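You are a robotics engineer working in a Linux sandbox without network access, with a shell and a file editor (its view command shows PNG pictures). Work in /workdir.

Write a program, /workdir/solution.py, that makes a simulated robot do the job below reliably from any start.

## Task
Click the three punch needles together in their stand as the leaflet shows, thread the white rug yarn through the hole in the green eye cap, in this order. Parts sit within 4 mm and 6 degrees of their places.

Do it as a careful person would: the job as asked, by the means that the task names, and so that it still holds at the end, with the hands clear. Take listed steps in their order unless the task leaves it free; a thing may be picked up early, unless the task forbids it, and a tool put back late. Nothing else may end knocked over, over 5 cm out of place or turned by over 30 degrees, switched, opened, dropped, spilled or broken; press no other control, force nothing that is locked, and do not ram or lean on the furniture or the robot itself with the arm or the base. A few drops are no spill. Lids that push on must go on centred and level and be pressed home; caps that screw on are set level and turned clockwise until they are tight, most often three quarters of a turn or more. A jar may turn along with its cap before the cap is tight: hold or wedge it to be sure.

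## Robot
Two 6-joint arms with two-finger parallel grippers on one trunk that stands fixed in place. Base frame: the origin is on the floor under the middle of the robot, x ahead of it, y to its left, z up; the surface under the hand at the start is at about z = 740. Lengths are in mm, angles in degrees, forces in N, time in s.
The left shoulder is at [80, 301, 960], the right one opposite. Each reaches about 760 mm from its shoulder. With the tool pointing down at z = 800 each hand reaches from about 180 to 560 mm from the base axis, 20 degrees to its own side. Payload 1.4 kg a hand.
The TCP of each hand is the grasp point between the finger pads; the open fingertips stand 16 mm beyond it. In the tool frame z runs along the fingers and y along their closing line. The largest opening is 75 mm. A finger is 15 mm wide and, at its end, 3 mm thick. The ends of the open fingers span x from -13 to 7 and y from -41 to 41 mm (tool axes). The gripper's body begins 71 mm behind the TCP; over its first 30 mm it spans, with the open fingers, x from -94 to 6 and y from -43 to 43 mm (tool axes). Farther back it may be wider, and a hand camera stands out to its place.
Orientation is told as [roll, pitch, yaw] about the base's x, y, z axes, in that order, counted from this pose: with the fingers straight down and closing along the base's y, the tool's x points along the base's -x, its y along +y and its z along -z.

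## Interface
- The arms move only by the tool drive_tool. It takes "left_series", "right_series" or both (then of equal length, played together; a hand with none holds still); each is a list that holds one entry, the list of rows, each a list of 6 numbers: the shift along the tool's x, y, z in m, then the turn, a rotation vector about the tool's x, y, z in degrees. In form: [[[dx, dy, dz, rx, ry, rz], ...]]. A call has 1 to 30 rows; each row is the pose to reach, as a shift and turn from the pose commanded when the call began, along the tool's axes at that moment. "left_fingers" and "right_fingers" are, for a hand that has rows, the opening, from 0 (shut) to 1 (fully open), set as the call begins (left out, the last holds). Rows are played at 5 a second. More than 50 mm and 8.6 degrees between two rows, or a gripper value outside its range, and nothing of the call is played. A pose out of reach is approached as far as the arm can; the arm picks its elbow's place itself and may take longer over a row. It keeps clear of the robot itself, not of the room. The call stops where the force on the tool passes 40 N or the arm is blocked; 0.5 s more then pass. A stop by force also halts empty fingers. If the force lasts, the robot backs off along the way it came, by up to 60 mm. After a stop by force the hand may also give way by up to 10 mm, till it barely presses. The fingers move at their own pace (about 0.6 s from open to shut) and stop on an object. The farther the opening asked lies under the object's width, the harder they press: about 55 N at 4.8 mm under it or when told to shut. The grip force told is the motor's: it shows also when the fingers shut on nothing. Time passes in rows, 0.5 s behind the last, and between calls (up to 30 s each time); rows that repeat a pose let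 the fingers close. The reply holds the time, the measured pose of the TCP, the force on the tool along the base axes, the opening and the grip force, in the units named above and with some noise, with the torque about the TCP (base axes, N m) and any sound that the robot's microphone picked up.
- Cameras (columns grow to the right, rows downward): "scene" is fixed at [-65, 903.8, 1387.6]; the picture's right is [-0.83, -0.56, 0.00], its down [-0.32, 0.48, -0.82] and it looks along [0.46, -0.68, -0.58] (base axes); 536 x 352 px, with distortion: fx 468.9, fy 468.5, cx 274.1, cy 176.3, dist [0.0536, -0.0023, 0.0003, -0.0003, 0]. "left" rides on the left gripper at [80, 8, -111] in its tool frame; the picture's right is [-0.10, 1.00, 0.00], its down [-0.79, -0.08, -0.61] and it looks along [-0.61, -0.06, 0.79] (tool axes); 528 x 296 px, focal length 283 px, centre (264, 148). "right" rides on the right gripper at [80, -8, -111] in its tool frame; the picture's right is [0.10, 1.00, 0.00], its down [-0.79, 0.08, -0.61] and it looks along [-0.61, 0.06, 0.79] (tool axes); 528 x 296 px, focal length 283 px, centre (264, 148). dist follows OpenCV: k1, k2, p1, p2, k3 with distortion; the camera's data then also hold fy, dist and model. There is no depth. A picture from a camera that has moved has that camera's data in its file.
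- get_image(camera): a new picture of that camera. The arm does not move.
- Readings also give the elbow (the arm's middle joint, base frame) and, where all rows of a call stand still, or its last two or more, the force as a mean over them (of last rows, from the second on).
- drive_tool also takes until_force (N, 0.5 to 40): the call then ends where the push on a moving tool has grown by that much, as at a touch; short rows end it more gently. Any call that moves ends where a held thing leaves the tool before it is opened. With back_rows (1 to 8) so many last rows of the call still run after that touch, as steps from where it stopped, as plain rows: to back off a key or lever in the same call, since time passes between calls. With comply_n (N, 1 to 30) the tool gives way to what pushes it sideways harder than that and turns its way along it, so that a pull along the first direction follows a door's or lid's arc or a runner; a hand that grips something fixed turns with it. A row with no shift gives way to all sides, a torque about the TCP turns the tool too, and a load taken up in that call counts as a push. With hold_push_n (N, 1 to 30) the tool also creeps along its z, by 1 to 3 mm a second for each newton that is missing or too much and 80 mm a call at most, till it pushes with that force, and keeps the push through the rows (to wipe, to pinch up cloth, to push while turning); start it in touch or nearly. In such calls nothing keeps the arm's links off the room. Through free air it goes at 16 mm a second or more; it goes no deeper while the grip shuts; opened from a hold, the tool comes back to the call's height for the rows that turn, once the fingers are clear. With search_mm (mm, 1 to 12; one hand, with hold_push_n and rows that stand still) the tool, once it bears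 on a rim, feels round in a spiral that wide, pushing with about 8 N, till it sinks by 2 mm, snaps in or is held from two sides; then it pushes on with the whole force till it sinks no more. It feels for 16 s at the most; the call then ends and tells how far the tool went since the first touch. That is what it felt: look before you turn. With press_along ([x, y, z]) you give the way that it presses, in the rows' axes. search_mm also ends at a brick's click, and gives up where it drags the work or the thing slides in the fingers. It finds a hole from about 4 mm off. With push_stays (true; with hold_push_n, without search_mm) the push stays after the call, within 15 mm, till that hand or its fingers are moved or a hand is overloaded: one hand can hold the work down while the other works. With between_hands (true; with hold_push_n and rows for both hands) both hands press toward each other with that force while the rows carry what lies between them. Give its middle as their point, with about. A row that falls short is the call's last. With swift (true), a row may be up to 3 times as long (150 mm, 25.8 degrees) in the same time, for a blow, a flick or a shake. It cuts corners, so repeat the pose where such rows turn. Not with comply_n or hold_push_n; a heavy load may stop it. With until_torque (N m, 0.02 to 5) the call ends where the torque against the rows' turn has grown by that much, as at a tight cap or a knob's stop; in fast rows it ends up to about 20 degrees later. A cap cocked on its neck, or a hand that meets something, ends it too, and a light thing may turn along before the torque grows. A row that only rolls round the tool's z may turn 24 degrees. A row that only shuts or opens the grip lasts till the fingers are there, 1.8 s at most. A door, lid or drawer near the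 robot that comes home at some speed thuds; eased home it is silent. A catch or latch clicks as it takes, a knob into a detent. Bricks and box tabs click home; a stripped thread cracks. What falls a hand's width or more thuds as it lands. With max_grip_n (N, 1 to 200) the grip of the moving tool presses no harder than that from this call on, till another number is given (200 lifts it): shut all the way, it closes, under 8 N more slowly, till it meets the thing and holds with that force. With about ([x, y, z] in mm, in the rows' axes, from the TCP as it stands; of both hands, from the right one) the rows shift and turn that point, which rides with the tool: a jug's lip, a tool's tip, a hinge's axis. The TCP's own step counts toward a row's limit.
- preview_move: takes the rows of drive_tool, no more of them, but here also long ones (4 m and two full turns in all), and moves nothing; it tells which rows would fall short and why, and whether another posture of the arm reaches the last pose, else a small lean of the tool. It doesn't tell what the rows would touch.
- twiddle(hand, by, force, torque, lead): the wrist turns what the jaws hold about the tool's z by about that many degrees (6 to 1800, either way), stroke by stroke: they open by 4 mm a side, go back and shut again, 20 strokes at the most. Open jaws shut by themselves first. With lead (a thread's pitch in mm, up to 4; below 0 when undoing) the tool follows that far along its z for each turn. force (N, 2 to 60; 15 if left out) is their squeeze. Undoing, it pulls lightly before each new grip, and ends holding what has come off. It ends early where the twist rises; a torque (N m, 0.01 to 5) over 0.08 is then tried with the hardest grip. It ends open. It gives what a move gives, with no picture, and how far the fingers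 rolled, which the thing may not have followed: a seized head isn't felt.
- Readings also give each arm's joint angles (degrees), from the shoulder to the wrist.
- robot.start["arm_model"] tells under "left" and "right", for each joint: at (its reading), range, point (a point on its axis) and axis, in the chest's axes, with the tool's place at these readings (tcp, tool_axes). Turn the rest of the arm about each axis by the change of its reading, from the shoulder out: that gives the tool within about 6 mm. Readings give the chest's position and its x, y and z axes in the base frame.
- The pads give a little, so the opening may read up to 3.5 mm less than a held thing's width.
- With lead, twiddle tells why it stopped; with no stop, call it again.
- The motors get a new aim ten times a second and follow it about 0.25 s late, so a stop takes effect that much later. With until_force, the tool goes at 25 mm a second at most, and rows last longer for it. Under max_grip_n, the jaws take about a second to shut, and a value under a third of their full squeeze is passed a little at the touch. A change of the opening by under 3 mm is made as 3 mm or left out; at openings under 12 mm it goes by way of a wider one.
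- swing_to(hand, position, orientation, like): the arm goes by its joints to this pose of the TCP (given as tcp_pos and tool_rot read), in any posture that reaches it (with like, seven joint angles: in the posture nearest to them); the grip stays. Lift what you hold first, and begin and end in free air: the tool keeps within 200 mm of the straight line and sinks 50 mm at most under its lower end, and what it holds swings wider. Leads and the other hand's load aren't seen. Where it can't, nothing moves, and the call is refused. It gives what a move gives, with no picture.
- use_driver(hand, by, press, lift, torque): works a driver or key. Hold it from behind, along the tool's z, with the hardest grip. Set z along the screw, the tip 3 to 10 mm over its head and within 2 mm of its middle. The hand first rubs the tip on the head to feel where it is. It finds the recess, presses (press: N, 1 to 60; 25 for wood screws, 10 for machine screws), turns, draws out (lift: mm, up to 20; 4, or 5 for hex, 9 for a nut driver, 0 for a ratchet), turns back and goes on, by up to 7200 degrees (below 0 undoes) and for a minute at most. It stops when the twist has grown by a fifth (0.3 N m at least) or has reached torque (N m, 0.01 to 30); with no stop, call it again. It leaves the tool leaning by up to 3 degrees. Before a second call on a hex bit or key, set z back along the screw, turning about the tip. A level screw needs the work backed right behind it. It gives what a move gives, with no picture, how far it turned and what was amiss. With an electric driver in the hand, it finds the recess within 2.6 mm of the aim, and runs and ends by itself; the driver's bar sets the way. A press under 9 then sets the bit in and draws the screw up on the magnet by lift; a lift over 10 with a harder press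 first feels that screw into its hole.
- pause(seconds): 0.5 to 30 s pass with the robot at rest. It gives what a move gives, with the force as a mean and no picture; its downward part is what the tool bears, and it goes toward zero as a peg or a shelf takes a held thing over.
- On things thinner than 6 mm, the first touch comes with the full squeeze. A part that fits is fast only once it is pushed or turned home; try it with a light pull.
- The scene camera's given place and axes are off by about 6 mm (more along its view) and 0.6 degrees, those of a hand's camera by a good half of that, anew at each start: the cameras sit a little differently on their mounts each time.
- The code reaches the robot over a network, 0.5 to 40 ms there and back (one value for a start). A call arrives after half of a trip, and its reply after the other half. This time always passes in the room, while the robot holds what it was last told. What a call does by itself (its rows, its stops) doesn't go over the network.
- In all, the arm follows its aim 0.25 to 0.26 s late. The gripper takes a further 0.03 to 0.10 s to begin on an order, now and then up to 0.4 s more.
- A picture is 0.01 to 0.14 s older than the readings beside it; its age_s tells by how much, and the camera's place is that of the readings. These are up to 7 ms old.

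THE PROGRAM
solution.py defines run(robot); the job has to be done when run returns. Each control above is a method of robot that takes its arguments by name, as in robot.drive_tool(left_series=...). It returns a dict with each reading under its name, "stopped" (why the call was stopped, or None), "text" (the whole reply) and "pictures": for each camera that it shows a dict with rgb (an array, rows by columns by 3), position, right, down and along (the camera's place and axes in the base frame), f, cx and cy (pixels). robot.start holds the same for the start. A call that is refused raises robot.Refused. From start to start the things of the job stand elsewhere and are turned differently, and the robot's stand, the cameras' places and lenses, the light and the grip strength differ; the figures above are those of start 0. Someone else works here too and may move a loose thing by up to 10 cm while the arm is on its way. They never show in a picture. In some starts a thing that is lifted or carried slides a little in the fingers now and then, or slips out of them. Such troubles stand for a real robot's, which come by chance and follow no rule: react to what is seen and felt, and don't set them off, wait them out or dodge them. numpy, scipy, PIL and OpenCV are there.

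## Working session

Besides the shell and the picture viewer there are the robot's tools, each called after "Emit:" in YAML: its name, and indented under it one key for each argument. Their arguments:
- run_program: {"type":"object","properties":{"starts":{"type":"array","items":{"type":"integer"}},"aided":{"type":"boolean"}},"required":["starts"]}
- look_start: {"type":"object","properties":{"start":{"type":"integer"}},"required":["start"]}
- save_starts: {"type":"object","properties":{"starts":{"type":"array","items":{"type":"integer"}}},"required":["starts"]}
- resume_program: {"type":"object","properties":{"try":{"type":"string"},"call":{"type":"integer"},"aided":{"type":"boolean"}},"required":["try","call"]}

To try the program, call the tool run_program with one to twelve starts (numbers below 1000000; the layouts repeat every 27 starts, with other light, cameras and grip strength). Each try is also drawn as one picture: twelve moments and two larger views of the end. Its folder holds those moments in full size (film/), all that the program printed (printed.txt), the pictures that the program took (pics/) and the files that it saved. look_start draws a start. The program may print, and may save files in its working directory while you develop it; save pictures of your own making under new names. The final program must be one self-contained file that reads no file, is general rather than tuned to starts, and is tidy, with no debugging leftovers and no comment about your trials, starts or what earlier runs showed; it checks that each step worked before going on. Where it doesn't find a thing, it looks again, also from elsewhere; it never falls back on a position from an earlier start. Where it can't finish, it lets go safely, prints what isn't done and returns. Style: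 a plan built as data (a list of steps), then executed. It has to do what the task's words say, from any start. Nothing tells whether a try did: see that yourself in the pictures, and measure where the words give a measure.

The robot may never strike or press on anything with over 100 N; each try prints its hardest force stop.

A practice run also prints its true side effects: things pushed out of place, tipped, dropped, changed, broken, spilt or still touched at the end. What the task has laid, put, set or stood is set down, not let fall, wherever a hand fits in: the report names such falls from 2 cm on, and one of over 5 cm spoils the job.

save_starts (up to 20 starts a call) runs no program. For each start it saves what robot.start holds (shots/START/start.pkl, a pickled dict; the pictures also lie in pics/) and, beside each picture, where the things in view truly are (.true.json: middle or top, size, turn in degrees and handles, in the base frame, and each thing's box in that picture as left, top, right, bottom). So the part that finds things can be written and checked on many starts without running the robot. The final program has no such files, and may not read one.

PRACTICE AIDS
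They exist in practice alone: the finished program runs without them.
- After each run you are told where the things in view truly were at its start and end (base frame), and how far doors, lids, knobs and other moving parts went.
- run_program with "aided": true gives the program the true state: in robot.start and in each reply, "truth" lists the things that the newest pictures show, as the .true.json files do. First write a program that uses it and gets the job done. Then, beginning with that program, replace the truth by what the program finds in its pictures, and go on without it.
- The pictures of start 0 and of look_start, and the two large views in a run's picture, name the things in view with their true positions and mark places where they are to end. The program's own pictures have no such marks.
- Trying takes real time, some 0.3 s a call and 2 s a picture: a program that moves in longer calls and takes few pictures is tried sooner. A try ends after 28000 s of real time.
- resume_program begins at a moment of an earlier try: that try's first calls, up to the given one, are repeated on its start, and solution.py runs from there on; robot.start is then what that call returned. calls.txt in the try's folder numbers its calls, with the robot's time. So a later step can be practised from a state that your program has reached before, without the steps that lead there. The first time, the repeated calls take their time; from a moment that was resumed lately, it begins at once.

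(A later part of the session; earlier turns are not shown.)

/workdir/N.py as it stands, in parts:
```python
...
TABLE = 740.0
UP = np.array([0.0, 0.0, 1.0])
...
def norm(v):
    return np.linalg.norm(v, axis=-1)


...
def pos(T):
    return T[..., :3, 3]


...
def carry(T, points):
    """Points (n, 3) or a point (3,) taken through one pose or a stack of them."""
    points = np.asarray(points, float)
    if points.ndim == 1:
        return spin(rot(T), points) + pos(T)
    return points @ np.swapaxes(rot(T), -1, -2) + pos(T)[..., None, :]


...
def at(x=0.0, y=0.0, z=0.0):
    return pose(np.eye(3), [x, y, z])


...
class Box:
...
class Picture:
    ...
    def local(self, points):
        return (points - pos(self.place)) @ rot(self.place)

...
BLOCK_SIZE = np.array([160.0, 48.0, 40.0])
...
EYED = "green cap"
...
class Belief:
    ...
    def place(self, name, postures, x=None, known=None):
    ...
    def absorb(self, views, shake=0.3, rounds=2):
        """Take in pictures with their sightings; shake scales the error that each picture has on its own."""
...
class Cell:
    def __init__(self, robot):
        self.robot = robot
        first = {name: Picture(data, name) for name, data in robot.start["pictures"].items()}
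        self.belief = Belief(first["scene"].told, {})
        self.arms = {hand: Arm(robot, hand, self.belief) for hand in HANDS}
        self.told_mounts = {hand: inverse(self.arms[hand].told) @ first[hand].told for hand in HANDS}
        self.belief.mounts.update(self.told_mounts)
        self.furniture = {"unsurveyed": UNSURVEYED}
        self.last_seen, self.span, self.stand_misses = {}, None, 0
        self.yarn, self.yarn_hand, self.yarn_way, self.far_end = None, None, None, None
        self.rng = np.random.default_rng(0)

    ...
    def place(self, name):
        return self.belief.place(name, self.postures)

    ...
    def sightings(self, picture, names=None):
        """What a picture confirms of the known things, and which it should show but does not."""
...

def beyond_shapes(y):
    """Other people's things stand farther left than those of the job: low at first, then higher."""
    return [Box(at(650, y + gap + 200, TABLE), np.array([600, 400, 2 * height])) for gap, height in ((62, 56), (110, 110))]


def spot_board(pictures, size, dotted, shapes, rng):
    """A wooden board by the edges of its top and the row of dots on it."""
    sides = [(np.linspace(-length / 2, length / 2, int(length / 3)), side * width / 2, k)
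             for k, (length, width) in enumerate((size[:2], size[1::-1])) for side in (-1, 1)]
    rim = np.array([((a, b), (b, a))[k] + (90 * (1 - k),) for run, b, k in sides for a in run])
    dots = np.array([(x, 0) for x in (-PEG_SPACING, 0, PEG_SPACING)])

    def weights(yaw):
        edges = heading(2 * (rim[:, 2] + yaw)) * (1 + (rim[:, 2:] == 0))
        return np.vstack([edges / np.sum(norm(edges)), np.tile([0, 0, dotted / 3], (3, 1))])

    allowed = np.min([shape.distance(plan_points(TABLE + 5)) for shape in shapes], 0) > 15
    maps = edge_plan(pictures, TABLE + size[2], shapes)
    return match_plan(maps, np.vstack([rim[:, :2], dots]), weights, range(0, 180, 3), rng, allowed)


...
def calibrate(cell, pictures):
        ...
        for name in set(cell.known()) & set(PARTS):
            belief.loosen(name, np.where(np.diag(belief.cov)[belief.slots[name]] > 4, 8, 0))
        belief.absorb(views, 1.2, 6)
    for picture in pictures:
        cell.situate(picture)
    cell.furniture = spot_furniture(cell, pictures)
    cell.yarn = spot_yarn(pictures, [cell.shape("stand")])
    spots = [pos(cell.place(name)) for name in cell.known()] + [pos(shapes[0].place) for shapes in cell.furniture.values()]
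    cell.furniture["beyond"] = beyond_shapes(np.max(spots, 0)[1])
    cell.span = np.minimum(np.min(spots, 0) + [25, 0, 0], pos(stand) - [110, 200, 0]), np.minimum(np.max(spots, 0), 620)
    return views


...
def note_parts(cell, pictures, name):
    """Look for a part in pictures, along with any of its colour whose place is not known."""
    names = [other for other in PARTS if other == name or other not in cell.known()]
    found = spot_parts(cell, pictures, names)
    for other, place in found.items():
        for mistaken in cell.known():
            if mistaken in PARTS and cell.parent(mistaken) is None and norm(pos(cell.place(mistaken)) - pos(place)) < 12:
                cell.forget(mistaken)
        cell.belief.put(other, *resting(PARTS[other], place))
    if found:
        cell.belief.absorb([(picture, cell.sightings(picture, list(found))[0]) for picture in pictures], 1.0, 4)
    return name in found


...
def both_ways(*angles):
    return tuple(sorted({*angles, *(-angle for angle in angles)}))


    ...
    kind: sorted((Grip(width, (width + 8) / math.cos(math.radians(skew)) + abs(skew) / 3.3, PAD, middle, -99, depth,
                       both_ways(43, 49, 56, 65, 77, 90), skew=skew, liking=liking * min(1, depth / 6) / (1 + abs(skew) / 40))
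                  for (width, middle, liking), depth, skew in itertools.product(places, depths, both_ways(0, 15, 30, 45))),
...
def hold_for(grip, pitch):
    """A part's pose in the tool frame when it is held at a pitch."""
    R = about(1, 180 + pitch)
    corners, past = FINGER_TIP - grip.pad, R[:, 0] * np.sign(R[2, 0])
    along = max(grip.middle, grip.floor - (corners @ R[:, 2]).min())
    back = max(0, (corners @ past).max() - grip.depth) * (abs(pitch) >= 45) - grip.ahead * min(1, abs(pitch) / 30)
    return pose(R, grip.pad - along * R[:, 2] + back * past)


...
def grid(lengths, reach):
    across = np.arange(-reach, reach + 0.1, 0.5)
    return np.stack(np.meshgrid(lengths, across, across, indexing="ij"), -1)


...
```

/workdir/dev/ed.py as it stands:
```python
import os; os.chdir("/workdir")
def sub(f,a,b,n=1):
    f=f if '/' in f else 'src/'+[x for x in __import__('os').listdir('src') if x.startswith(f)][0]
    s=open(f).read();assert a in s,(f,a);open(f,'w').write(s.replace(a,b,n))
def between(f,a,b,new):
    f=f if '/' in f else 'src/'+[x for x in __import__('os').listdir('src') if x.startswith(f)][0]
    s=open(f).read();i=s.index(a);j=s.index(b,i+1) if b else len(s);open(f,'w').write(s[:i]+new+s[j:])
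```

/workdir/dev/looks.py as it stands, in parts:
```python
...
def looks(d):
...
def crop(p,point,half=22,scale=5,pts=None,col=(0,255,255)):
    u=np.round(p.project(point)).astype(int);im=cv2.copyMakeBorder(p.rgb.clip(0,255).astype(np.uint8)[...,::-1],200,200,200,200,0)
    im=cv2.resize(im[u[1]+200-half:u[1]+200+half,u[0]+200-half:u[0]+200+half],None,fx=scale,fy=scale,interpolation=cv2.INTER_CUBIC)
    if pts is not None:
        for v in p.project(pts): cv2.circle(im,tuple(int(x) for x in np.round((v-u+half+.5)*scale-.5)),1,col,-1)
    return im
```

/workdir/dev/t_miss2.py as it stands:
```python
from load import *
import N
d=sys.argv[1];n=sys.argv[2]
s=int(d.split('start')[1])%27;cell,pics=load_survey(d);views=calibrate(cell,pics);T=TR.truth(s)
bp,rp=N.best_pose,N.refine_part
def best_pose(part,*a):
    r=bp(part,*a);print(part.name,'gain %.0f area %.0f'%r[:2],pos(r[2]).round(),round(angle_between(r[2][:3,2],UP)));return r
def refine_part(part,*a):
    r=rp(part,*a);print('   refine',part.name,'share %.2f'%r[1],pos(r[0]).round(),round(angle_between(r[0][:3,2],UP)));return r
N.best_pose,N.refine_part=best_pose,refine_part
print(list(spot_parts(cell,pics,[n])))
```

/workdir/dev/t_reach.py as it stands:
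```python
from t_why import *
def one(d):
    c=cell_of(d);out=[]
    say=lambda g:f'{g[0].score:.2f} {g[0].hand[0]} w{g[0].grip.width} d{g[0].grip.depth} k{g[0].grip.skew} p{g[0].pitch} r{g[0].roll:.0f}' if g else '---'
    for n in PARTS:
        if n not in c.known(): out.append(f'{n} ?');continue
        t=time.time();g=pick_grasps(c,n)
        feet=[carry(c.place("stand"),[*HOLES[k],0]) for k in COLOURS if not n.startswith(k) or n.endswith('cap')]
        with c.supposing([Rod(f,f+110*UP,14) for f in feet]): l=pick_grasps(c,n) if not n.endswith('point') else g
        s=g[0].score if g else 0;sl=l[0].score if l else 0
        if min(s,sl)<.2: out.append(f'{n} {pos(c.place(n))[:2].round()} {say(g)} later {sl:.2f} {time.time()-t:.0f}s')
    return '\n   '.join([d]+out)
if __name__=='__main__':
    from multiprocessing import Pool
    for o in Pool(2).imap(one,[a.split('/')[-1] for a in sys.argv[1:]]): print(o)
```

```bash
cd /workdir/dev; export OMP_NUM_THREADS=1 OPENBLAS_NUM_THREADS=1; python3 - <<'E'
from ed import *
sub('p9','both_ways(43, 49, 56, 65, 77, 90), skew=skew','both_ways(43, 49, 56, 65, 77, 90, 103, 115, 124, 131, 137), skew=skew')
sub('p9','* (abs(pitch) >= 45) - grip.ahead','* (abs(pitch) > 42) - grip.ahead')
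E
cd ..; python3 build.py; cd dev; python3 t_reach.py ../runs/033*; sed -n 1,292p ../src/pc_thread.py
```

```text
033_start1
   blue point ?
   blue handle [697. 160.] 0.18 l w17 d8 k15 p-43 r90 later 0.18 2s
033_start18
033_start2
   blue point [620. 222.] 0.19 l w15.5 d4 k0 p115 r260 later 0.19 0s
   blue handle [668.  46.] 0.25 l w19.6 d8 k0 p-43 r95 later 0.17 2s
033_start4
033_start7
033_start9
# ---------------------------------------------------------------- threading the eye

YARN_ROOT = at(7, 0, 14.3)  # where yarn that was pinched off the table leaves the fingers, in the tool frame
YARN_PAD = np.array([-2.0, 0, 10])  # where the fingers take an end that stands free
YARN_OUT, YARN_OPENING, PULL_LENGTH, ENOUGH_THROUGH = 32, 14.0, 65.0, 40.0
STRAIGHT_END = carry(YARN_ROOT, np.arange(YARN_OUT)[:, None] * [1, 0, 0])


def eye_of(cell):
    """The middle of the eye, with x along its hole."""
    return cell.place(EYED) @ at(z=EYE_CENTRE)


def eye_shapes(cell):
    return [cell.shape(EYED), Box(eye_of(cell), np.array([2.0, 2 * EYE_RADIUS + 2, 2 * EYE_RADIUS + 2]))]


def frame_toward(way):
    """The attitude of a tool that points down with its x along a direction."""
    return frame_along(way)[..., [2, 0, 1]] * [1, -1, -1]


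def scatter_about(rng, frame, limits, count):
    """Random attitudes, turned from a frame about its z, y and x in turn by at most the limits."""
    z, y, x = (rng.uniform(-1, 1, (count, 3)) * limits).T
    return frame @ about(2, z) @ about(1, y) @ about(0, x)


def offering(attitudes, point, spot):
    """Tool poses that bring a point of the tool to a spot."""
    return pose(attitudes, spot - spin(attitudes, point))


def plan_take(cell, hand, far, firm):
    """The score and the tool pose of the best way to pinch an end that has come through the eye."""
    count, rng, along = 4000, cell.rng, unit(far[-1] - far[0])
    attitudes = scatter_about(rng, frame_toward(along), (0, 0, 100), count) @ about(2, rng.uniform(-30, 30, count))
    attitudes = attitudes @ about(1, rng.uniform(-65, 65, count)) @ about(2, rng.choice([0, 180], count))
    spots = rng.integers(len(far) // 3, len(far) - 1, count)
    tools = offering(attitudes, YARN_PAD, far[spots])
    scores = ease(cell, hand, np.array([tools @ at(z=-30), tools, shifted(tools, 15 * along)]), YARN_OPENING,
                  cell.shapes([EYED, "yarn"]), eye_shapes(cell) + firm)
    scores *= np.minimum(1, (len(far) - spots) / 9) * (1 - np.abs(attitudes[..., 1] @ along))
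    return scores.max(), tools[scores.argmax()]


def plan_feed(cell, hand, held):
    """The score, direction and attitude of the best way to push an end, held as given, into the eye.

    A way counts for more when the other hand can take the end over behind the eye.
    """
    eye, offers = eye_of(cell), [(0, None, None)]
    for way, liking in ((rot(eye)[:, 0], 1), (-rot(eye)[:, 0], 0.7)):
        attitudes = scatter_about(cell.rng, frame_toward(way), (38, 38, 125), 6000)
        slant = np.hypot(angle_between(spin(attitudes, held[-1] - held[-9]), way), 0.6 * angle_between(attitudes[..., 0], way))
        attitudes, slant = attitudes[slant < 40], slant[slant < 40]
        inside = offering(attitudes, held[4], pos(eye))
        stations = np.array([offering(attitudes, held[-1], pos(eye) - 14 * way), inside, inside @ at(-4, 0, -30)])
        scores = ease(cell, hand, stations, 3.0, cell.shapes([EYED, "yarn"]), eye_shapes(cell)) / (1 + (slant / 22) ** 2)
        scores *= liking * np.minimum(1 - attitudes[:, 2, 2] / 1.3, 1)
        for _ in range(3):
            if scores.max(initial=0) > 0:
                k = scores.argmax()
                holder = arm_shapes(hand, cell.arms[hand].joints_for(inside[k]), inside[k], 0)
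                take, _ = plan_take(cell, OTHER[hand], carry(inside[k], held[4:]), holder)
                offers.append((scores[k] * min(1, 0.4 + 1.5 * take), way, attitudes[k]))
                scores *= angle_between(attitudes[..., 2], attitudes[k, :, 2]) > 25
    return max(offers, key=lambda offer: offer[0])


def plan_pull(cell, hand, way):
    """The end pose of the best way for a pinching hand to draw the yarn on, away from the eye."""
    count, rng, tool = 2500, cell.rng, cell.arms[hand].tool
    aside, length = rng.uniform(-75, 75, count), rng.uniform(0.2, 1, count) * PULL_LENGTH
    slope, bend = rng.uniform(-0.7, 0.2, count), rng.normal(size=(count, 3)) * 20
    moves = length[:, None] * unit(heading(bearing(way) + aside) + slope[:, None] * UP)
    stations = [offering(turn(f * bend) @ rot(tool), YARN_PAD, carry(tool, YARN_PAD) + f * moves) for f in (0.2, 0.4, 0.7, 1)]
    scores = ease(cell, hand, np.array([*stations, stations[-1] @ at(z=-25)]), 6.0, cell.shapes([EYED, "yarn"]), eye_shapes(cell))
    scores *= (length / PULL_LENGTH) ** 2 / (1 + (aside / 70) ** 2 + (slope + 0.45) ** 2 + (norm(bend) / 100) ** 2)
    if not scores.any():
        raise Trouble("there is no room to draw the yarn on")
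    return stations[-1][scores.argmax()]


def pinching(spots, ways):
    """Tool poses with the fingertips on the table at spots and with x along directions."""
    return offering(frame_toward(ways), FINGER_TIP.mean(0), spots * [1, 1, 0] + (TABLE + 0.5) * UP)


def pinch_at(line, out, side):
    """The pose that pinches a line so far from its end, which then stands out on the given side of the tool's x."""
    front, back = point_along(line, [out, out + 14])
    return pinching((front + back) / 2, side * (front - back))


def pinch_ease(cell, hand, tools):
    return ease(cell, hand, from_above(shifted(tools, 3.5 * UP)), YARN_OPENING, cell.shapes(["yarn"]))


def pinch_yarn(cell, hand, out, side):
    """Pinch the yarn off the table, and tell how much of it then stands out before the fingers."""
    arm = cell.arms[hand]

    def target(height):
        return shifted(pinch_at(cell.yarn, out, side), height * UP)

    cell.park(OTHER[hand])
    arm.set_fingers(YARN_OPENING)
    cell.go(hand, arm.joints_for(target(35)))
    if out == YARN_OUT and side > 0:
        closer = retrace(cell.look(hand), cell.yarn)
        if closer is not None and norm(closer[0] - cell.yarn[0]) < 15:
            cell.yarn = closer
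    arm.slide(target(7))
    arm.settle(target(6), FINGER_TIP.mean(0), 1.2)
    arm.hold_still(3)
    free = arm.force[2]
    for height in (3, 1, -0.5, -2, -3.5, -5, -6.5, -8, -10):
        arm.creep(target(height), FINGER_TIP.mean(0), rows=3)
        arm.hold_still(3)
        if height < 0 and arm.force[2] > max(4.5, free + 2):
            break
    arm.set_fingers(0)
    arm.hold_still(2)
    cell.yarn_hand = hand
    arm.slide(shifted(arm.tool, HOVER * UP))
    first = cell.look(hand)
    arm.slide(max((arm.tool @ at(0, side, -10) for side in (-15, 15)),
                  key=lambda tool: np.nan_to_num(cell.room(hand, arm.joints_for(tool), cell.obstacles(hand)), nan=-99)))
    second = cell.look(hand)
    first.place = second.place  # only what has come along with the hand shows alike in both
    return carry(inverse(arm.tool), trace_end([first, second], arm.tool @ YARN_ROOT))


def lay_yarn(cell, side=1):
    """Lay the held yarn down where its end can be taken for the eye."""
    hand = cell.yarn_hand
    arm, spots = cell.arms[hand], free_spots(cell, 4000, 55, ["yarn"])
    ways = unit(spots - cell.yarn[len(cell.yarn) // 2]) * [1, 1, 0]
    ways = heading(bearing(ways) + cell.rng.uniform(-75, 75, len(spots)))
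    places, feeds = pinching(spots, side * ways), {other: plan_feed(cell, other, STRAIGHT_END)[0] for other in HANDS}
    scores = np.max([both(pinch_ease(cell, other, pinching(spots, ways)), feeds[other]) for other in HANDS], 0) + 0.02
    for drawn in (0, -50):
        scores = np.minimum(scores, pinch_ease(cell, hand, shifted(places, drawn * ways)))
    scores /= 1 + (norm(spots - cell.yarn[-1]) / 450) ** 6 + norm(spots - cell.yarn[0]) / 1000
    if not scores.any():
        raise Trouble("there is no place to lay the yarn")
    place, way = places[scores.argmax()], ways[scores.argmax()]
    cell.go(hand, arm.joints_for(shifted(place, HOVER * UP - 50 * way)), 20.0)
    arm.slide(shifted(place, 8 * UP - 50 * way), shifted(place, 4 * UP))
    cell.yarn_hand, cell.yarn = None, carry(place, FINGER_TIP.mean(0)) + np.arange(YARN_OUT + 7, -30, -4)[:, None] * way
    let_go(cell, hand, YARN_OPENING)


def take_yarn(cell):
    """Take the yarn near its end with a hand that can bring it to the eye, if need be by way of a better place."""
    feeds = {hand: plan_feed(cell, hand, STRAIGHT_END)[0] for hand in HANDS}
    for relays_left in (3, 2, 1, 0):
        find_yarn(cell)
        outs = [out for out in (YARN_OUT, 70, 110, 160, 220) if out == YARN_OUT or out + 20 < length_of(cell.yarn)]
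        ways = {(hand, out, side): pinch_ease(cell, hand, pinch_at(cell.yarn, out, side)[None])[0]
                for hand, out, side in itertools.product(HANDS, outs, (1, -1))}
        score, hand = max((both(ways[hand, YARN_OUT, 1], feeds[hand]), hand) for hand in HANDS)
        direct = score > (min(EASY_ENOUGH, 0.6 * max(feeds.values())) if relays_left else 0)
        hand, out, side = (hand, YARN_OUT, 1) if direct else max(ways, key=lambda way: min(ways[way], 0.3) / way[1])
        if ways[hand, out, side] <= 0:
            break
        held = pinch_yarn(cell, hand, out, side)
        if direct and 20 < len(held) < 48:
            return
        lay_yarn(cell, side)
    raise Trouble("the end of the yarn cannot be taken", "yarn")


def beyond_eye(cell, way, hands):
    """The yarn behind the eye, from there to its tip; None unless it passes through the hole."""
    pictures = watch(cell, pos(eye_of(cell)) + 8 * way, way, hands)
    root, local = pose(frame_toward(way), pos(eye_of(cell))), grid(np.arange(-3.0, 7), 12)
    value = yarn_likeness(pictures, carry(root, local)).mean(0)
    crossing = local[3].reshape(-1, 3)[value.argmax()]
    if value.max() < 0.35 or norm(crossing) > 4.5:
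        return None
    return trace_end(pictures, root @ pose(about(1, -25), crossing), 20)


def feed_yarn(cell):
    """Push the held end into the eye as far as the fingers can go."""
    hand = cell.yarn_hand
    arm, watcher = cell.arms[hand], OTHER[hand]
    held = carry(inverse(arm.tool), trace_end([cell.look(hand)], arm.tool @ YARN_ROOT))
    way, attitude = None, None

    def target(point, before):
        return offering(attitude, point, pos(eye_of(cell)) - before * way)

    for _ in range(6):
        if not 16 < len(held) < 52:
            raise Trouble("the yarn has slipped in the fingers", "yarn")
        if way is None or angle_between(attitude @ (held[-1] - held[-9]), way) > 30:
            _, way, attitude = plan_feed(cell, hand, held)
            if way is None:
                raise Trouble("the yarn cannot be brought to the eye", "yarn")
            cell.park(watcher)
            cell.go(hand, arm.joints_for(shifted(target(held[-1], 22), 12 * UP)), 20.0)
        cell.look(hand)
        arm.slide(target(held[-1], 14))
        pictures = [cell.look(hand), *watch(cell, carry(arm.tool, held[len(held) // 2]), way, (watcher,))]
        held = carry(inverse(arm.tool), trace_end(pictures, arm.tool @ YARN_ROOT))
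        if len(held) <= 16 or angle_between(attitude @ (held[-1] - held[-9]), way) > 40:
            continue
        arm.settle(target(held[-1], 4), held[-1], 0.9, LAX)
        for point in (*held[-4:8:-6], held[4]):
            arm.creep(target(point, 0), point, LAX, 5)
        far = beyond_eye(cell, way, (watcher,))
        if far is not None and length_of(far) > 0.5 * len(held):
            cell.yarn_way, cell.far_end = way, far
            return
        arm.slide(target(held[-1], 14), pace=5)
    raise Trouble("the yarn does not go into the eye", "yarn")


def leave_yarn(cell, hand):
    """Let go of the yarn at the eye and back away from it."""
    arm = cell.arms[hand]
    arm.set_fingers(8)
    cell.yarn_hand = None
    arm.slide(arm.tool @ at(-3, 0, -27), pace=5)
    cell.park(hand)


def hanging_end(cell):
    """The end of the yarn behind the eye, once no hand holds it."""
    for _ in range(3):
        far = beyond_eye(cell, cell.yarn_way, HANDS)
        if far is not None and len(far) >= 5:
            return far
    cell.far_end = None
    cell.furniture.pop("yarn", None)
    raise Trouble("the yarn has come out of the eye", "yarn")


def take_over(cell, hand, tool):
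    """Pinch the end behind the eye with a hand at a pose; if something is in its way, it draws back and tells so."""
    arm, grasp = cell.arms[hand], inverse(eye_of(cell)) @ tool
    arm.set_fingers(YARN_OPENING)
    cell.go(hand, arm.joints_for(tool @ at(z=-30)))
    cell.look(hand)
    try:
        arm.slide(eye_of(cell) @ grasp @ at(z=-10), pace=6)
        cell.look(hand)
        arm.slide(eye_of(cell) @ grasp, pace=4)
        arm.settle(eye_of(cell) @ grasp, YARN_PAD, 1.2, LAX)
    except Trouble:
        arm.slide(arm.tool @ at(z=-30), pace=6)
        cell.park(hand)
        return False
    arm.set_fingers(0)
    return True


def draw_yarn(cell):
    """Take the end behind the eye and draw it on until it hangs there by itself."""
    way, top, refusals = cell.yarn_way, pos(eye_of(cell)) - 20 * UP, 0
    cell.furniture["yarn"] = [Rod(top + 25 * side * way, top + 45 * side * way - 130 * UP, 12) for side in (-1, 1)]
    far = cell.far_end if cell.yarn_hand else hanging_end(cell)
    for _ in range(7):
        holder = cell.yarn_hand
        if not holder and length_of(far) > ENOUGH_THROUGH:
            return
        firm = cell.arm_shapes(holder) if holder else []
        (score, tool), hand = max(((plan_take(cell, hand, far, firm), hand) for hand in HANDS if hand != holder),
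                                  key=lambda offer: offer[0][0])
        if score > (0.08 if holder else 0) and not (holder and refusals > 1):
            if not holder:
                cell.park(OTHER[hand])
            if not take_over(cell, hand, tool):
                refusals += 1
                continue
            if holder:
                leave_yarn(cell, holder)
            cell.yarn_hand = hand
            cell.arms[hand].slide(plan_pull(cell, hand, way), pace=5)
        if cell.yarn_hand:
            leave_yarn(cell, cell.yarn_hand)
        far = hanging_end(cell)
    raise Trouble("the yarn cannot be drawn far enough through the eye")


def check_eye(cell):
    """Turn the threaded eye back if the yarn has turned it, and see that the yarn still hangs in it."""
    square_eye(cell, EYED)
    hanging_end(cell)
```

```bash
cd /workdir/dev; export OMP_NUM_THREADS=1 OPENBLAS_NUM_THREADS=1; python3 - <<'E'
from ed import *
sub('p8_s','''    cell.furniture["beyond"] = beyond_shapes(np.max(spots, 0)[1])
''','''    mark_border(cell, [*spots, *carry(cell.furniture["point block"][0].place, BLOCK_SIZE * [[-0.5], [0.5]])])
''')
between('p8_a','def beyond_shapes','def spot_board','''def mark_border(cell, spots):
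    """Other people's things stand farther left than any spot where one of the job has been: low at first, then higher."""
    cell.border = max(cell.border, *np.array(spots)[:, 1])
    cell.furniture["beyond"] = [Box(at(650, cell.border + gap + 200, TABLE), np.array([600, 400, 2 * height]))
                                for gap, height in ((62, 56), (110, 110))]


''')
sub('p7','self.last_seen, self.span, self.stand_misses = {}, None, 0','self.last_seen, self.span, self.border, self.stand_misses = {}, None, 0.0, 0')
sub('p8_s','''        cell.belief.absorb([(picture, cell.sightings(picture, list(found))[0]) for picture in pictures], 1.0, 4)
''','''        cell.belief.absorb([(picture, cell.sightings(picture, list(found))[0]) for picture in pictures], 1.0, 4)
        mark_border(cell, [pos(place) for place in found.values()])
''')
E
cd ..
python3 build.py; python3 build.py dev/trace.py dev/full.py; python3 -m pyflakes N.py 2>/dev/null | head
```

```text
(no output)
```

Emit:
run_program:
  starts: [1,2,9]
  aided: true

```text
start 1: the program ran to its end; ended at 1723 s after 1008 calls; force stops 0; side effects: none; picture: runs/034_start1/film.png
truly, at the start (base frame, mm): needle stand middle [450.0, 218.0, 763.0], turned -7.0 degrees; red needle point middle [506.0, 464.0, 748.0], turned 131.0 degrees; blue needle point middle [653.0, 502.0, 748.0], turned 6.0 degrees; green needle point middle [425.0, 331.0, 748.0], turned 66.0 degrees; red needle handle middle [442.0, -5.0, 753.0], turned -88.0 degrees; red eye cap middle [371.0, 445.0, 753.0], turned -154.0 degrees; blue needle handle middle [707.0, 165.0, 753.0], turned 87.0 degrees; blue eye cap middle [675.0, 244.0, 753.0], turned -30.0 degrees; green needle handle middle [431.0,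 66.0, 753.0], turned -24.0 degrees; green eye cap middle [417.0, 433.0, 753.0], turned 177.0 degrees; white rug yarn middle [657.0, -64.0, 742.0]; handle rest middle [531.0, 0.0, 750.0], turned -90.0 degrees
truly, at the end (base frame, mm): needle stand middle [450.0, 218.0, 763.0], turned -7.0 degrees; red needle point middle [376.0, 235.0, 784.0], turned -35.0 degrees; blue needle point middle [452.0, 226.0, 782.0], turned -118.0 degrees; green needle point middle [526.0, 216.0, 781.0], turned 50.0 degrees; red needle handle middle [376.0, 235.0, 845.0], turned 148.0 degrees; red eye cap middle [376.0, 235.0, 896.0], turned 172.0 degrees; blue needle handle middle [452.0, 226.0, 845.0], turned 177.0 degrees; blue eye cap middle [452.0, 226.0, 896.0], turned -6.0 degrees; green needle handle middle [526.0, 216.0, 845.0], turned 102.0 degrees; green eye cap middle [526.0, 216.0, 896.0], turned 173.0 degrees; white rug yarn middle [657.0, -64.0, 742.0]
END calls 1008 t 1723 cpu 111 fails 8 left 5 ['take the end of the yarn']

start 2: the program ran to its end; ended at 1695 s after 1047 calls; force stops 0; side effects: none; picture: runs/034_start2/film.png
truly, at the start (base frame, mm): needle stand middle [460.0, 79.0, 763.0], turned -1.0 degrees; red needle point middle [567.0, 187.0, 748.0], turned -150.0 degrees; blue needle point middle [594.0, 211.0, 748.0], turned 149.0 degrees; green needle point middle [652.0, 135.0, 748.0], turned 105.0 degrees; red needle handle middle [463.0, -75.0, 753.0], turned 180.0 degrees; red eye cap middle [509.0, 267.0, 753.0], turned 21.0 degrees; blue needle handle middle [647.0, 43.0, 753.0], turned 60.0 degrees; blue eye cap middle [447.0, 410.0, 753.0], turned 101.0 degrees; green needle handle middle [438.0, -164.0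, 753.0], turned -40.0 degrees; green eye cap middle [419.0, 291.0, 753.0], turned 167.0 degrees; white rug yarn middle [625.0, -180.0, 742.0]; handle rest middle [531.0, -100.0, 750.0], turned -90.0 degrees; point block middle [581.0, 355.0, 760.0], turned -90.0 degrees
truly, at the end (base frame, mm): needle stand middle [460.0, 79.0, 763.0], turned -1.0 degrees; red needle point middle [386.0, 89.0, 784.0], turned -105.0 degrees; blue needle point middle [461.0, 87.0, 782.0], turned -22.0 degrees; green needle point middle [535.0, 85.0, 781.0], turned -89.0 degrees; red needle handle middle [386.0, 89.0, 845.0], turned -159.0 degrees; red eye cap middle [386.0, 89.0, 896.0], turned -1.0 degrees; blue needle handle middle [461.0, 87.0, 845.0], turned -171.0 degrees; blue eye cap middle [461.0, 87.0, 896.0], turned -3.0 degrees; green needle handle middle [535.0, 85.0, 845.0], turned -146.0 degrees; green eye cap middle [535.0, 85.0, 896.0], turned -132.0 degrees; white rug yarn middle [590.0, -18.0, 783.0]
END calls 1047 t 1695 cpu 103 fails 1 left 0 []

start 9: the program ran to its end; ended at 1750 s after 1152 calls; force stops 0; side effects: none; picture: runs/034_start9/film.png
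truly, at the start (base frame, mm): needle stand middle [437.0, 170.0, 763.0], turned -89.0 degrees; red needle point middle [314.0, 345.0, 748.0], turned -171.0 degrees; blue needle point middle [378.0, 435.0, 748.0], turned -161.0 degrees; green needle point middle [591.0, 242.0, 748.0], turned -56.0 degrees; red needle handle middle [526.0, 151.0, 753.0], turned 177.0 degrees; red eye cap middle [554.0, 535.0, 753.0], turned 20.0 degrees; blue needle handle middle [369.0, -8.0, 759.0], turned -157.0 degrees; blue eye cap middle [594.0, 297.0, 753.0], turned 96.0 degrees; green needle handle middle [358.0, 50.0, 753.0], turned -107.0 degrees; green eye cap middle [246.0, 173.0, 753.0], turned 175.0 degrees; white rug yarn middle [523.0, -139.0, 742.0]; handle rest middle [427.0, -60.0, 750.0], turned -89.0 degrees; point block middle [481.0, 405.0, 760.0], turned -90.0 degrees; rug wool skein middle [617.0, -184.0, 775.0], turned -65.0 degrees
truly, at the end (base frame, mm): needle stand middle [437.0, 170.0, 763.0], turned -89.0 degrees; red needle handle middle [443.0, 245.0, 845.0], turned 89.0 degrees; red eye cap middle [443.0, 245.0, 896.0], turned -92.0 degrees; blue needle handle middle [446.0, 170.0, 845.0], turned -157.0 degrees; blue eye cap middle [446.0, 170.0, 896.0], turned 91.0 degrees; green needle handle middle [447.0, 94.0, 845.0], turned 89.0 degrees; green eye cap middle [447.0, 94.0, 896.0], turned -146.0 degrees; white rug yarn middle [464.0, 58.0, 806.0]; point block middle [489.0, 403.0, 760.0], turned -95.0 degrees
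END calls 1152 t 1750 cpu 125 fails 7 left 0 []
```

```bash
cd /workdir/runs; for s in 1 2 9; do echo "== $s"; grep PRINT 034_start$s/log.txt | cut -c1-170; done; grep -v "^ *fingers\|checkpoint" 034_start2/log.txt | cut -c1-150 | tail -42
```

```text
== 1
PRINT Could not look the table over: the right arm stopped short
PRINT Could not put the blue point in its place: the left arm stopped short
PRINT Could not take the end of the yarn: the end of the yarn cannot be taken
PRINT Could not take the end of the yarn: the end of the yarn cannot be taken
PRINT Could not take the end of the yarn: the end of the yarn cannot be taken
PRINT Could not take the end of the yarn: the end of the yarn cannot be taken
PRINT Could not take the end of the yarn: the end of the yarn cannot be taken
PRINT Could not take the end of the yarn: the end of the yarn cannot be taken
== 2
PRINT Could not check the threaded eye: the eye of the green cap does not come square
== 9
PRINT Could not put the blue point in its place: the blue point does not go on
PRINT Could not put the green point in its place: something is in the way of the left hand
PRINT Could not put the green point in its place: something is in the way of the left hand
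PRINT Could not put the green point in its place: something is in the way of the left hand
PRINT Could not put the green point in its place: something is in the way of the left hand
PRINT Could not put the green point in its place: the green point does not go on
PRINT Could not draw the yarn through the green eye: no free way for the right arm
        look 258 l found 2 missed [] green cap: 27/30 moved 0.1 err [-0.9  0.5 -0.2] tilt 0/0 yaw -167 z 896
      >read_eye green cap [call 992]
        look 259 l found 2 missed [] green cap: 26/30 moved 0.0 err [-1.   0.5 -0.2] tilt 0/0 yaw -167 z 896
     eye error -32.0
    >plan_press green cap [call 994]
     -> left p30 r340 s0.14
    >close_on green cap left p30 r340 s0.14 w24 o44 d20 k0.0 [call 994]
      look 260 l found 1 missed [] green cap: 25/40 moved 0.2 err [-1.   0.1 -0.1] tilt 0/0 yaw -167 z 896
      look 261 l found 3 missed [] green cap: 25/40 moved 0.3 err [-0.9  0.4 -0.3] tilt 0/0 yaw -167 z 896
    TROUBLE the eye of the green cap does not come square
  TROUBLE the eye of the green cap does not come square
PRINT Could not check the threaded eye: the eye of the green cap does not come square
>recover [call 1012]
>check_eye [call 1013]
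  >square_eye green cap [call 1013]
    >eye_error green cap [call 1013]
      >read_eye green cap [call 1013]
        look 262 l found 2 missed [] green cap: 18/30 moved 0.2 err [-0.1  0.5 -0.2] tilt 0/0 yaw -149 z 896
      >read_eye green cap [call 1016]
        look 263 l found 2 missed [] green cap: 19/30 moved 0.0 err [-0.1  0.5 -0.2] tilt 0/0 yaw -149 z 896
      >read_eye green cap [call 1018]
        look 264 l found 2 missed [] green cap: 25/30 moved 0.0 err [-0.1  0.5 -0.2] tilt 0/0 yaw -149 z 896
     eye error -16.0
    >plan_press green cap [call 1020]
     -> left p30 r330 s0.14
    >close_on green cap left p30 r330 s0.14 w24 o44 d20 k0.0 [call 1020]
      look 265 l found 1 missed [] green cap: 27/40 moved 0.2 err [-0.1  0.1 -0.2] tilt 0/0 yaw -149 z 896
      look 266 l found 3 missed [] green cap: 26/40 moved 0.1 err [-0.1  0.1 -0.3] tilt 1/0 yaw -149 z 896
    >eye_error green cap [call 1035]
      >read_eye green cap [call 1035]
        look 267 l found 2 missed [] green cap: 35/40 moved 0.0 err [-0.1  0.1 -0.3] tilt 0/0 yaw -132 z 896
      >read_eye green cap [call 1037]
        look 268 l found 2 missed [] green cap: 28/30 moved 0.0 err [-0.1  0.1 -0.3] tilt 0/0 yaw -132 z 896
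      >read_eye green cap [call 1039]
        look 269 l found 2 missed [] green cap: 26/30 moved 0.1 err [-0.2  0.2 -0.2] tilt 0/0 yaw -132 z 896
     eye error 0.0
  >beyond_eye [call 1041]
    look 270 l found 5 missed ['green handle'] green cap: 37/40 moved 0.2 err [-0.1 -0.   0. ] tilt 0/0 yaw -132 z 896
    look 271 l found 4 missed [] green cap: 33/40 moved 0.1 err [-0.2  0.   0. ] tilt 0/0 yaw -132 z 896
     trace 8 10mm [[-0.0, 0.7, 1.4], [4.0, 2.8, 5.0], [7.0, 4.3, 6.8]]
   beyond 10
END calls 1047 t 1695 cpu 103 fails 1 left 0 []
```

View /workdir/runs/034_start2/film.png

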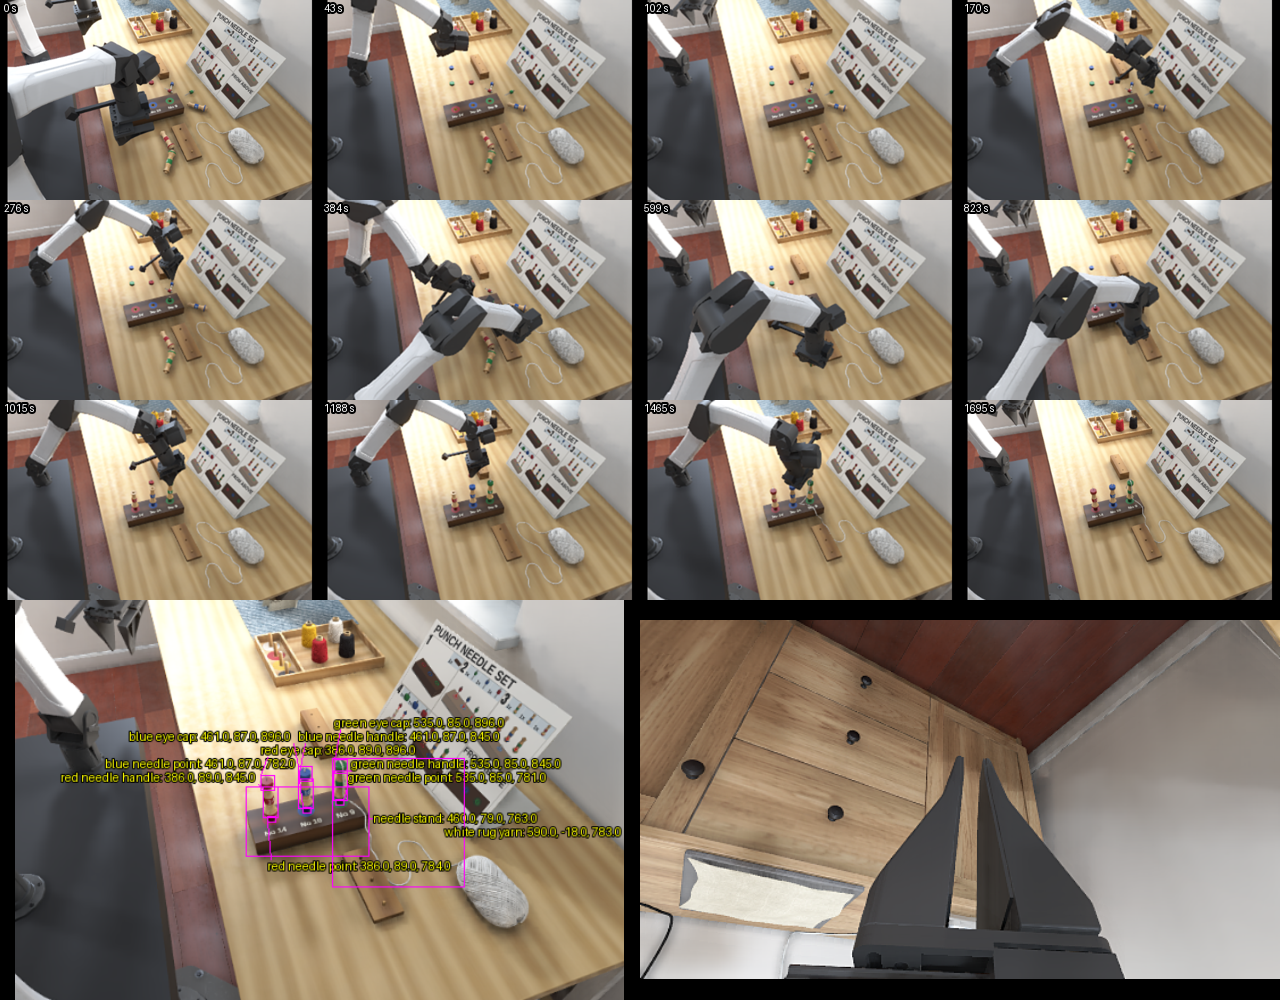

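```bash
cd /workdir/runs; for s in 2 9; do echo "== $s"; grep -v "^ *fingers\|checkpoint" 034_start$s/log.txt | sed -n '/>take_yarn/,$p' | grep -v ">read_eye\|>plan_press\|-> left\|-> right\|>eye_error" | sed 's/found.*green cap:/gc/; s/moved.*yaw/yaw/' | cut -c1-110 | head -62; done; cat ../dev/crops.py
```

```text
== 2
>take_yarn [call 798]
   feed left 0.29 ('in', 66)
   feed right 0.79 ('out', 83)
  >find_yarn [call 798]
    look 216 r found 0 missed [] red cap: - yaw -1 z 896
   yarn end [ 559. -291.  742.] dir -103 len 687
  >pinch_yarn right [call 803]
    look 217 r found 0 missed [] red cap: - yaw -1 z 896
    look 218 r found 0 missed [] red cap: - yaw -1 z 896
     trace 40 43mm [[0.0, 0.0, 0.2], [20.0, 2.9, -7.5], [39.0, 9.3, -14.0]]
  >lay_yarn [call 826]
     feed left 0.34 ('in', 69)
     feed right 0.77 ('out', 89)
  >find_yarn [call 831]
    look 219 r found 0 missed [] red cap: - yaw -1 z 896
    look 220 r found 0 missed [] red cap: - yaw -1 z 896
    look 221 r found 2 missed [] red cap: - yaw -1 z 896
    look 222 r found 0 missed [] red cap: - yaw -1 z 896
    look 223 r found 0 missed [] red cap: - yaw -1 z 896
    look 224 l found 0 missed [] red cap: - yaw -1 z 896
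    look 225 r found 0 missed [] red cap: - yaw -1 z 896
   yarn end [ 504. -172.  742.] dir 52 len 526
  >pinch_yarn right [call 851]
    look 226 r found 0 missed [] red cap: - yaw -1 z 896
    look 227 r found 0 missed [] red cap: - yaw -1 z 896
    look 228 r found 0 missed [] red cap: - yaw -1 z 896
     trace 34 37mm [[0.0, 0.0, -0.0], [17.0, 2.5, -7.5], [33.0, 0.7, -14.0]]
>feed_yarn [call 872]
  look 229 r found 0 missed [] red cap: - yaw -1 z 896
   trace 34 36mm [[0.0, 0.0, -0.0], [17.0, 2.0, -7.5], [33.0, 0.0, -14.0]]
   feed right 0.41 ('out', 90)
  look 230 r found 3 missed [] red cap: - yaw -1 z 896
  look 231 r found 5 missed [] red cap: - yaw -1 z 896
  look 232 l found 6 missed ['green handle'] red cap: 38/40 yaw -1 z 896
  look 233 l found 3 missed ['red handle'] red cap: 29/31 yaw -1 z 896
   trace 24 24mm [[-0.0, -0.2, 0.2], [12.0, 2.8, 3.5], [23.0, 3.5, 3.5]]
  >beyond_eye [call 887]
    look 234 l found 7 missed [] red cap: 33/36 yaw -1 z 896
    look 235 l found 7 missed [] red cap: 38/40 yaw -1 z 896
     trace 25 25mm [[0.0, -0.0, -0.2], [12.0, -1.5, -0.5], [24.0, 1.0, -1.5]]
   beyond 25
>draw_yarn [call 892]
  >leave_yarn right [call 892]
  >beyond_eye [call 896]
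    look 236 l found 7 missed [] red cap: 38/40 yaw -1 z 896
    look 237 l found 2 missed [] red cap: - yaw -1 z 896
     trace 13 14mm [[0.0, -0.2, -0.7], [6.0, -3.4, -3.3], [12.0, -6.5, -1.7]]
   beyond 14
  >take_over left [call 900]
    look 238 l found 3 missed [] red cap: - yaw -1 z 896
    look 239 l found 3 missed [] red cap: - yaw -1 z 896
  >leave_yarn left [call 910]
  >beyond_eye [call 914]
    look 240 l found 7 missed [] red cap: 22/23 yaw -1 z 896
    look 241 l found 4 missed [] red cap: - yaw -1 z 896
     trace 45 53mm [[0.0, -0.0, -0.2], [22.0, -2.5, 0.0], [44.0, -4.5, 19.9]]
   beyond 53
>check_eye [call 918]
  >square_eye green cap [call 918]
        look 242 l gc 21/26 yaw 133 z 896
        look 243 l gc 33/37 yaw 133 z 896
        look 244 l gc 18/26 yaw 133 z 896
== 9
>take_yarn [call 996]
   feed left 0.85 ('out', 65)
   feed right 0.94 ('out', 71)
  >find_yarn [call 996]
    look 272 r found 0 missed [] red cap: - yaw -92 z 896
   yarn end [ 429. -241.  742.] dir -110 len 707
  >pinch_yarn right [call 999]
    look 273 r found 0 missed [] red cap: - yaw -92 z 896
    look 274 r found 0 missed [] red cap: - yaw -92 z 896
    look 275 r found 0 missed [] red cap: - yaw -92 z 896
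     trace 16 24mm [[0.0, 1.5, -0.7], [8.0, 9.5, -7.7], [15.0, 14.0, -14.0]]
  >lay_yarn [call 1023]
     feed left 0.79 ('out', 67)
     feed right 0.94 ('out', 78)
  >find_yarn [call 1027]
    look 276 r found 0 missed [] red cap: - yaw -92 z 896
   yarn end [ 332. -188.  740.] dir -176 len 38
  >pinch_yarn right [call 1029]
    look 277 r found 0 missed [] red cap: - yaw -92 z 896
    look 278 r found 0 missed [] red cap: - yaw -92 z 896
    look 279 r found 0 missed [] red cap: - yaw -92 z 896
     trace 32 35mm [[0.0, 0.7, -0.2], [16.0, 4.6, -7.5], [31.0, 5.5, -14.0]]
>feed_yarn [call 1054]
  look 280 r found 0 missed [] red cap: - yaw -92 z 896
   trace 32 34mm [[0.0, 0.7, -0.7], [16.0, 4.3, -8.5], [31.0, 5.5, -14.0]]
   feed right 0.86 ('out', 75)
  look 281 r found 6 missed [] red cap: - yaw -92 z 896
  look 282 r found 5 missed [] red cap: - yaw -92 z 896
  look 283 l found 4 missed [] red cap: - yaw -92 z 896
  look 284 l found 3 missed [] red cap: - yaw -92 z 896
   trace 29 30mm [[0.0, 0.2, -0.2], [14.0, 4.2, -3.3], [28.0, 7.0, -3.5]]
  >beyond_eye [call 1070]
    look 285 l found 1 missed [] red cap: - yaw -92 z 896
    look 286 l found 4 missed ['blue handle'] red cap: - yaw -92 z 896
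     trace 23 23mm [[-0.0, 0.0, -0.2], [11.0, 1.5, -0.7], [22.0, 0.0, -2.5]]
   beyond 23
>draw_yarn [call 1075]
  >take_over left [call 1075]
    look 287 l found 1 missed [] red cap: - yaw -92 z 896
    look 288 l found 1 missed [] red cap: - yaw -92 z 896
  >leave_yarn right [call 1084]
    TROUBLE no free way for the right arm
  TROUBLE no free way for the right arm
PRINT Could not draw the yarn through the green eye: no free way for the right arm
>recover [call 1086]
>draw_yarn [call 1091]
  >beyond_eye [call 1091]
    look 289 l found 7 missed [] red cap: 37/40 yaw -92 z 896
    look 290 l found 4 missed ['blue handle'] red cap: - yaw -92 z 896
   beyond None
  >beyond_eye [call 1096]
    look 291 l found 3 missed ['blue handle'] red cap: - yaw -92 z 896
    look 292 l found 2 missed ['green handle'] red cap: - yaw -92 z 896
   beyond None
  >beyond_eye [call 1100]
    look 293 l found 3 missed ['green handle'] red cap: - yaw -92 z 896
    look 294 l found 3 missed ['blue handle', 'green handle'] red cap: - yaw -92 z 896
     trace 25 35mm [[-0.0, 0.0, 1.5], [12.0, 4.0, 18.8], [24.0, 5.0, 20.0]]
   beyond 35
  >beyond_eye [call 1104]
    look 295 l found 3 missed ['blue handle'] red cap: - yaw -92 z 896
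    look 296 l found 6 missed [] red cap: 23/25 yaw -92 z 896
from ck import *
# crops.py DIR half k1 k2 ...
d=sys.argv[1];half=int(sys.argv[2]);ks=[int(x) for x in sys.argv[3:]];ims=[]
for k,n,cell,p,T in looks(d):
    if k in ks:
        ims.append(cv2.resize(edge_crop(cell,p,n,half,4),(300,300),interpolation=cv2.INTER_AREA));cv2.putText(ims[-1],str(k),(240,20),0,.6,(0,255,255),2)
    if k>max(ks): break
plot.grid(ims,5,'/workdir/v/m.png')
```

```bash
cd /workdir/runs; for s in 2 9; do echo "== $s"; grep -v "^ *fingers\|checkpoint" 034_start$s/log.txt | sed -n '/>check_eye/,$p' | grep "eye error\|look" | sed 's/found.*yaw/ /; s/z 896//; s/look//' | tr -s ' \n' ' ' ; echo; done; cd ../dev; cat > t_eyes.py <<'E'
from ck import *
d=sys.argv[1];ks=[int(x) for x in sys.argv[2:]];ims=[]
for k,n,cell,p,T in looks(d):
    if k in ks:
        P=cell.belief.place(EYED,p.postures);c=carry(P,13*UP);h=int(np.clip(24*p.f[0]/norm(p.local(c)),16,70))
        im=cv2.resize(crop(p,c,h,4),(300,300),interpolation=cv2.INTER_AREA);cv2.putText(im,f"{k} {T['green eye cap']['yaw']:.0f} d{norm(p.local(c)):.0f}" if 'green eye cap' in T else str(k),(4,20),0,.6,(0,255,255),2);ims.append(im)
    if k>max(ks): break
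plot.grid(ims,5,'/workdir/v/m.png')
E
cat looks.py | head -30; python3 t_eyes.py 034_start2 234 235 236 238 239 240 241 242 243 244 247 252 262 267 270
```

```text
== 2
 242 l 133 243 l 133 244 l 133 eye error -72.0 245 l 133 246 l 133 247 l 152 248 l 152 249 l 152 eye error -62.0 250 l 152 251 l 152 252 l 173 253 l 173 254 l 173 eye error -46.0 255 l 173 256 l 173 257 l -167 258 l -167 259 l -167 eye error -32.0 260 l -167 261 l -167 262 l -149 263 l -149 264 l -149 eye error -16.0 265 l -149 266 l -149 267 l -132 268 l -132 269 l -132 eye error 0.0 270 l -132 271 l -132 
== 9
 299 l -167 300 l -167 301 l -167 302 l -167 eye error -20.0 303 l -167 304 l -167 305 l -146 306 l -146 307 l -146 eye error -0.0 308 l -146 309 l -146 310 l -146 311 l -146 
from load import *
import N
class Un(pickle.Unpickler):
    def persistent_load(self,k): return None if k=='robot' else getattr(N,k[6:])
class FakeArm: pass
def looks(d):
    f=open(f'/workdir/runs/{d}/looks.pkl','rb')
    while True:
        try: k,n,B,p,furn,gaps,T=Un(f).load()
        except EOFError: return
        for h in HANDS:
            if (h,'stretch') not in B.slots: B.renew((h,'stretch'),*ARM_ERRORS['stretch'][::-1])
        cell=Cell.__new__(Cell);cell.belief=B;cell.furniture=furn;cell.arms={};cell.rng=np.random.default_rng(0)
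        for h in HANDS:
            a=FakeArm();a.q=p.postures[h];a.gap=gaps[h];a.tool=B.tool(h,a.q);cell.arms[h]=a
        p.rgb=p.rgb.astype(np.float32);p.after=p.place;cell.situate(p)
        yield k,n,cell,p,{t['name']:t for t in T or []}
def crop(p,point,half=22,scale=5,pts=None,col=(0,255,255)):
    u=np.round(p.project(point)).astype(int);im=cv2.copyMakeBorder(p.rgb.clip(0,255).astype(np.uint8)[...,::-1],200,200,200,200,0)
    im=cv2.resize(im[u[1]+200-half:u[1]+200+half,u[0]+200-half:u[0]+200+half],None,fx=scale,fy=scale,interpolation=cv2.INTER_CUBIC)
    if pts is not None:
        for v in p.project(pts): cv2.circle(im,tuple(int(x) for x in np.round((v-u+half+.5)*scale-.5)),1,col,-1)
    return im
```

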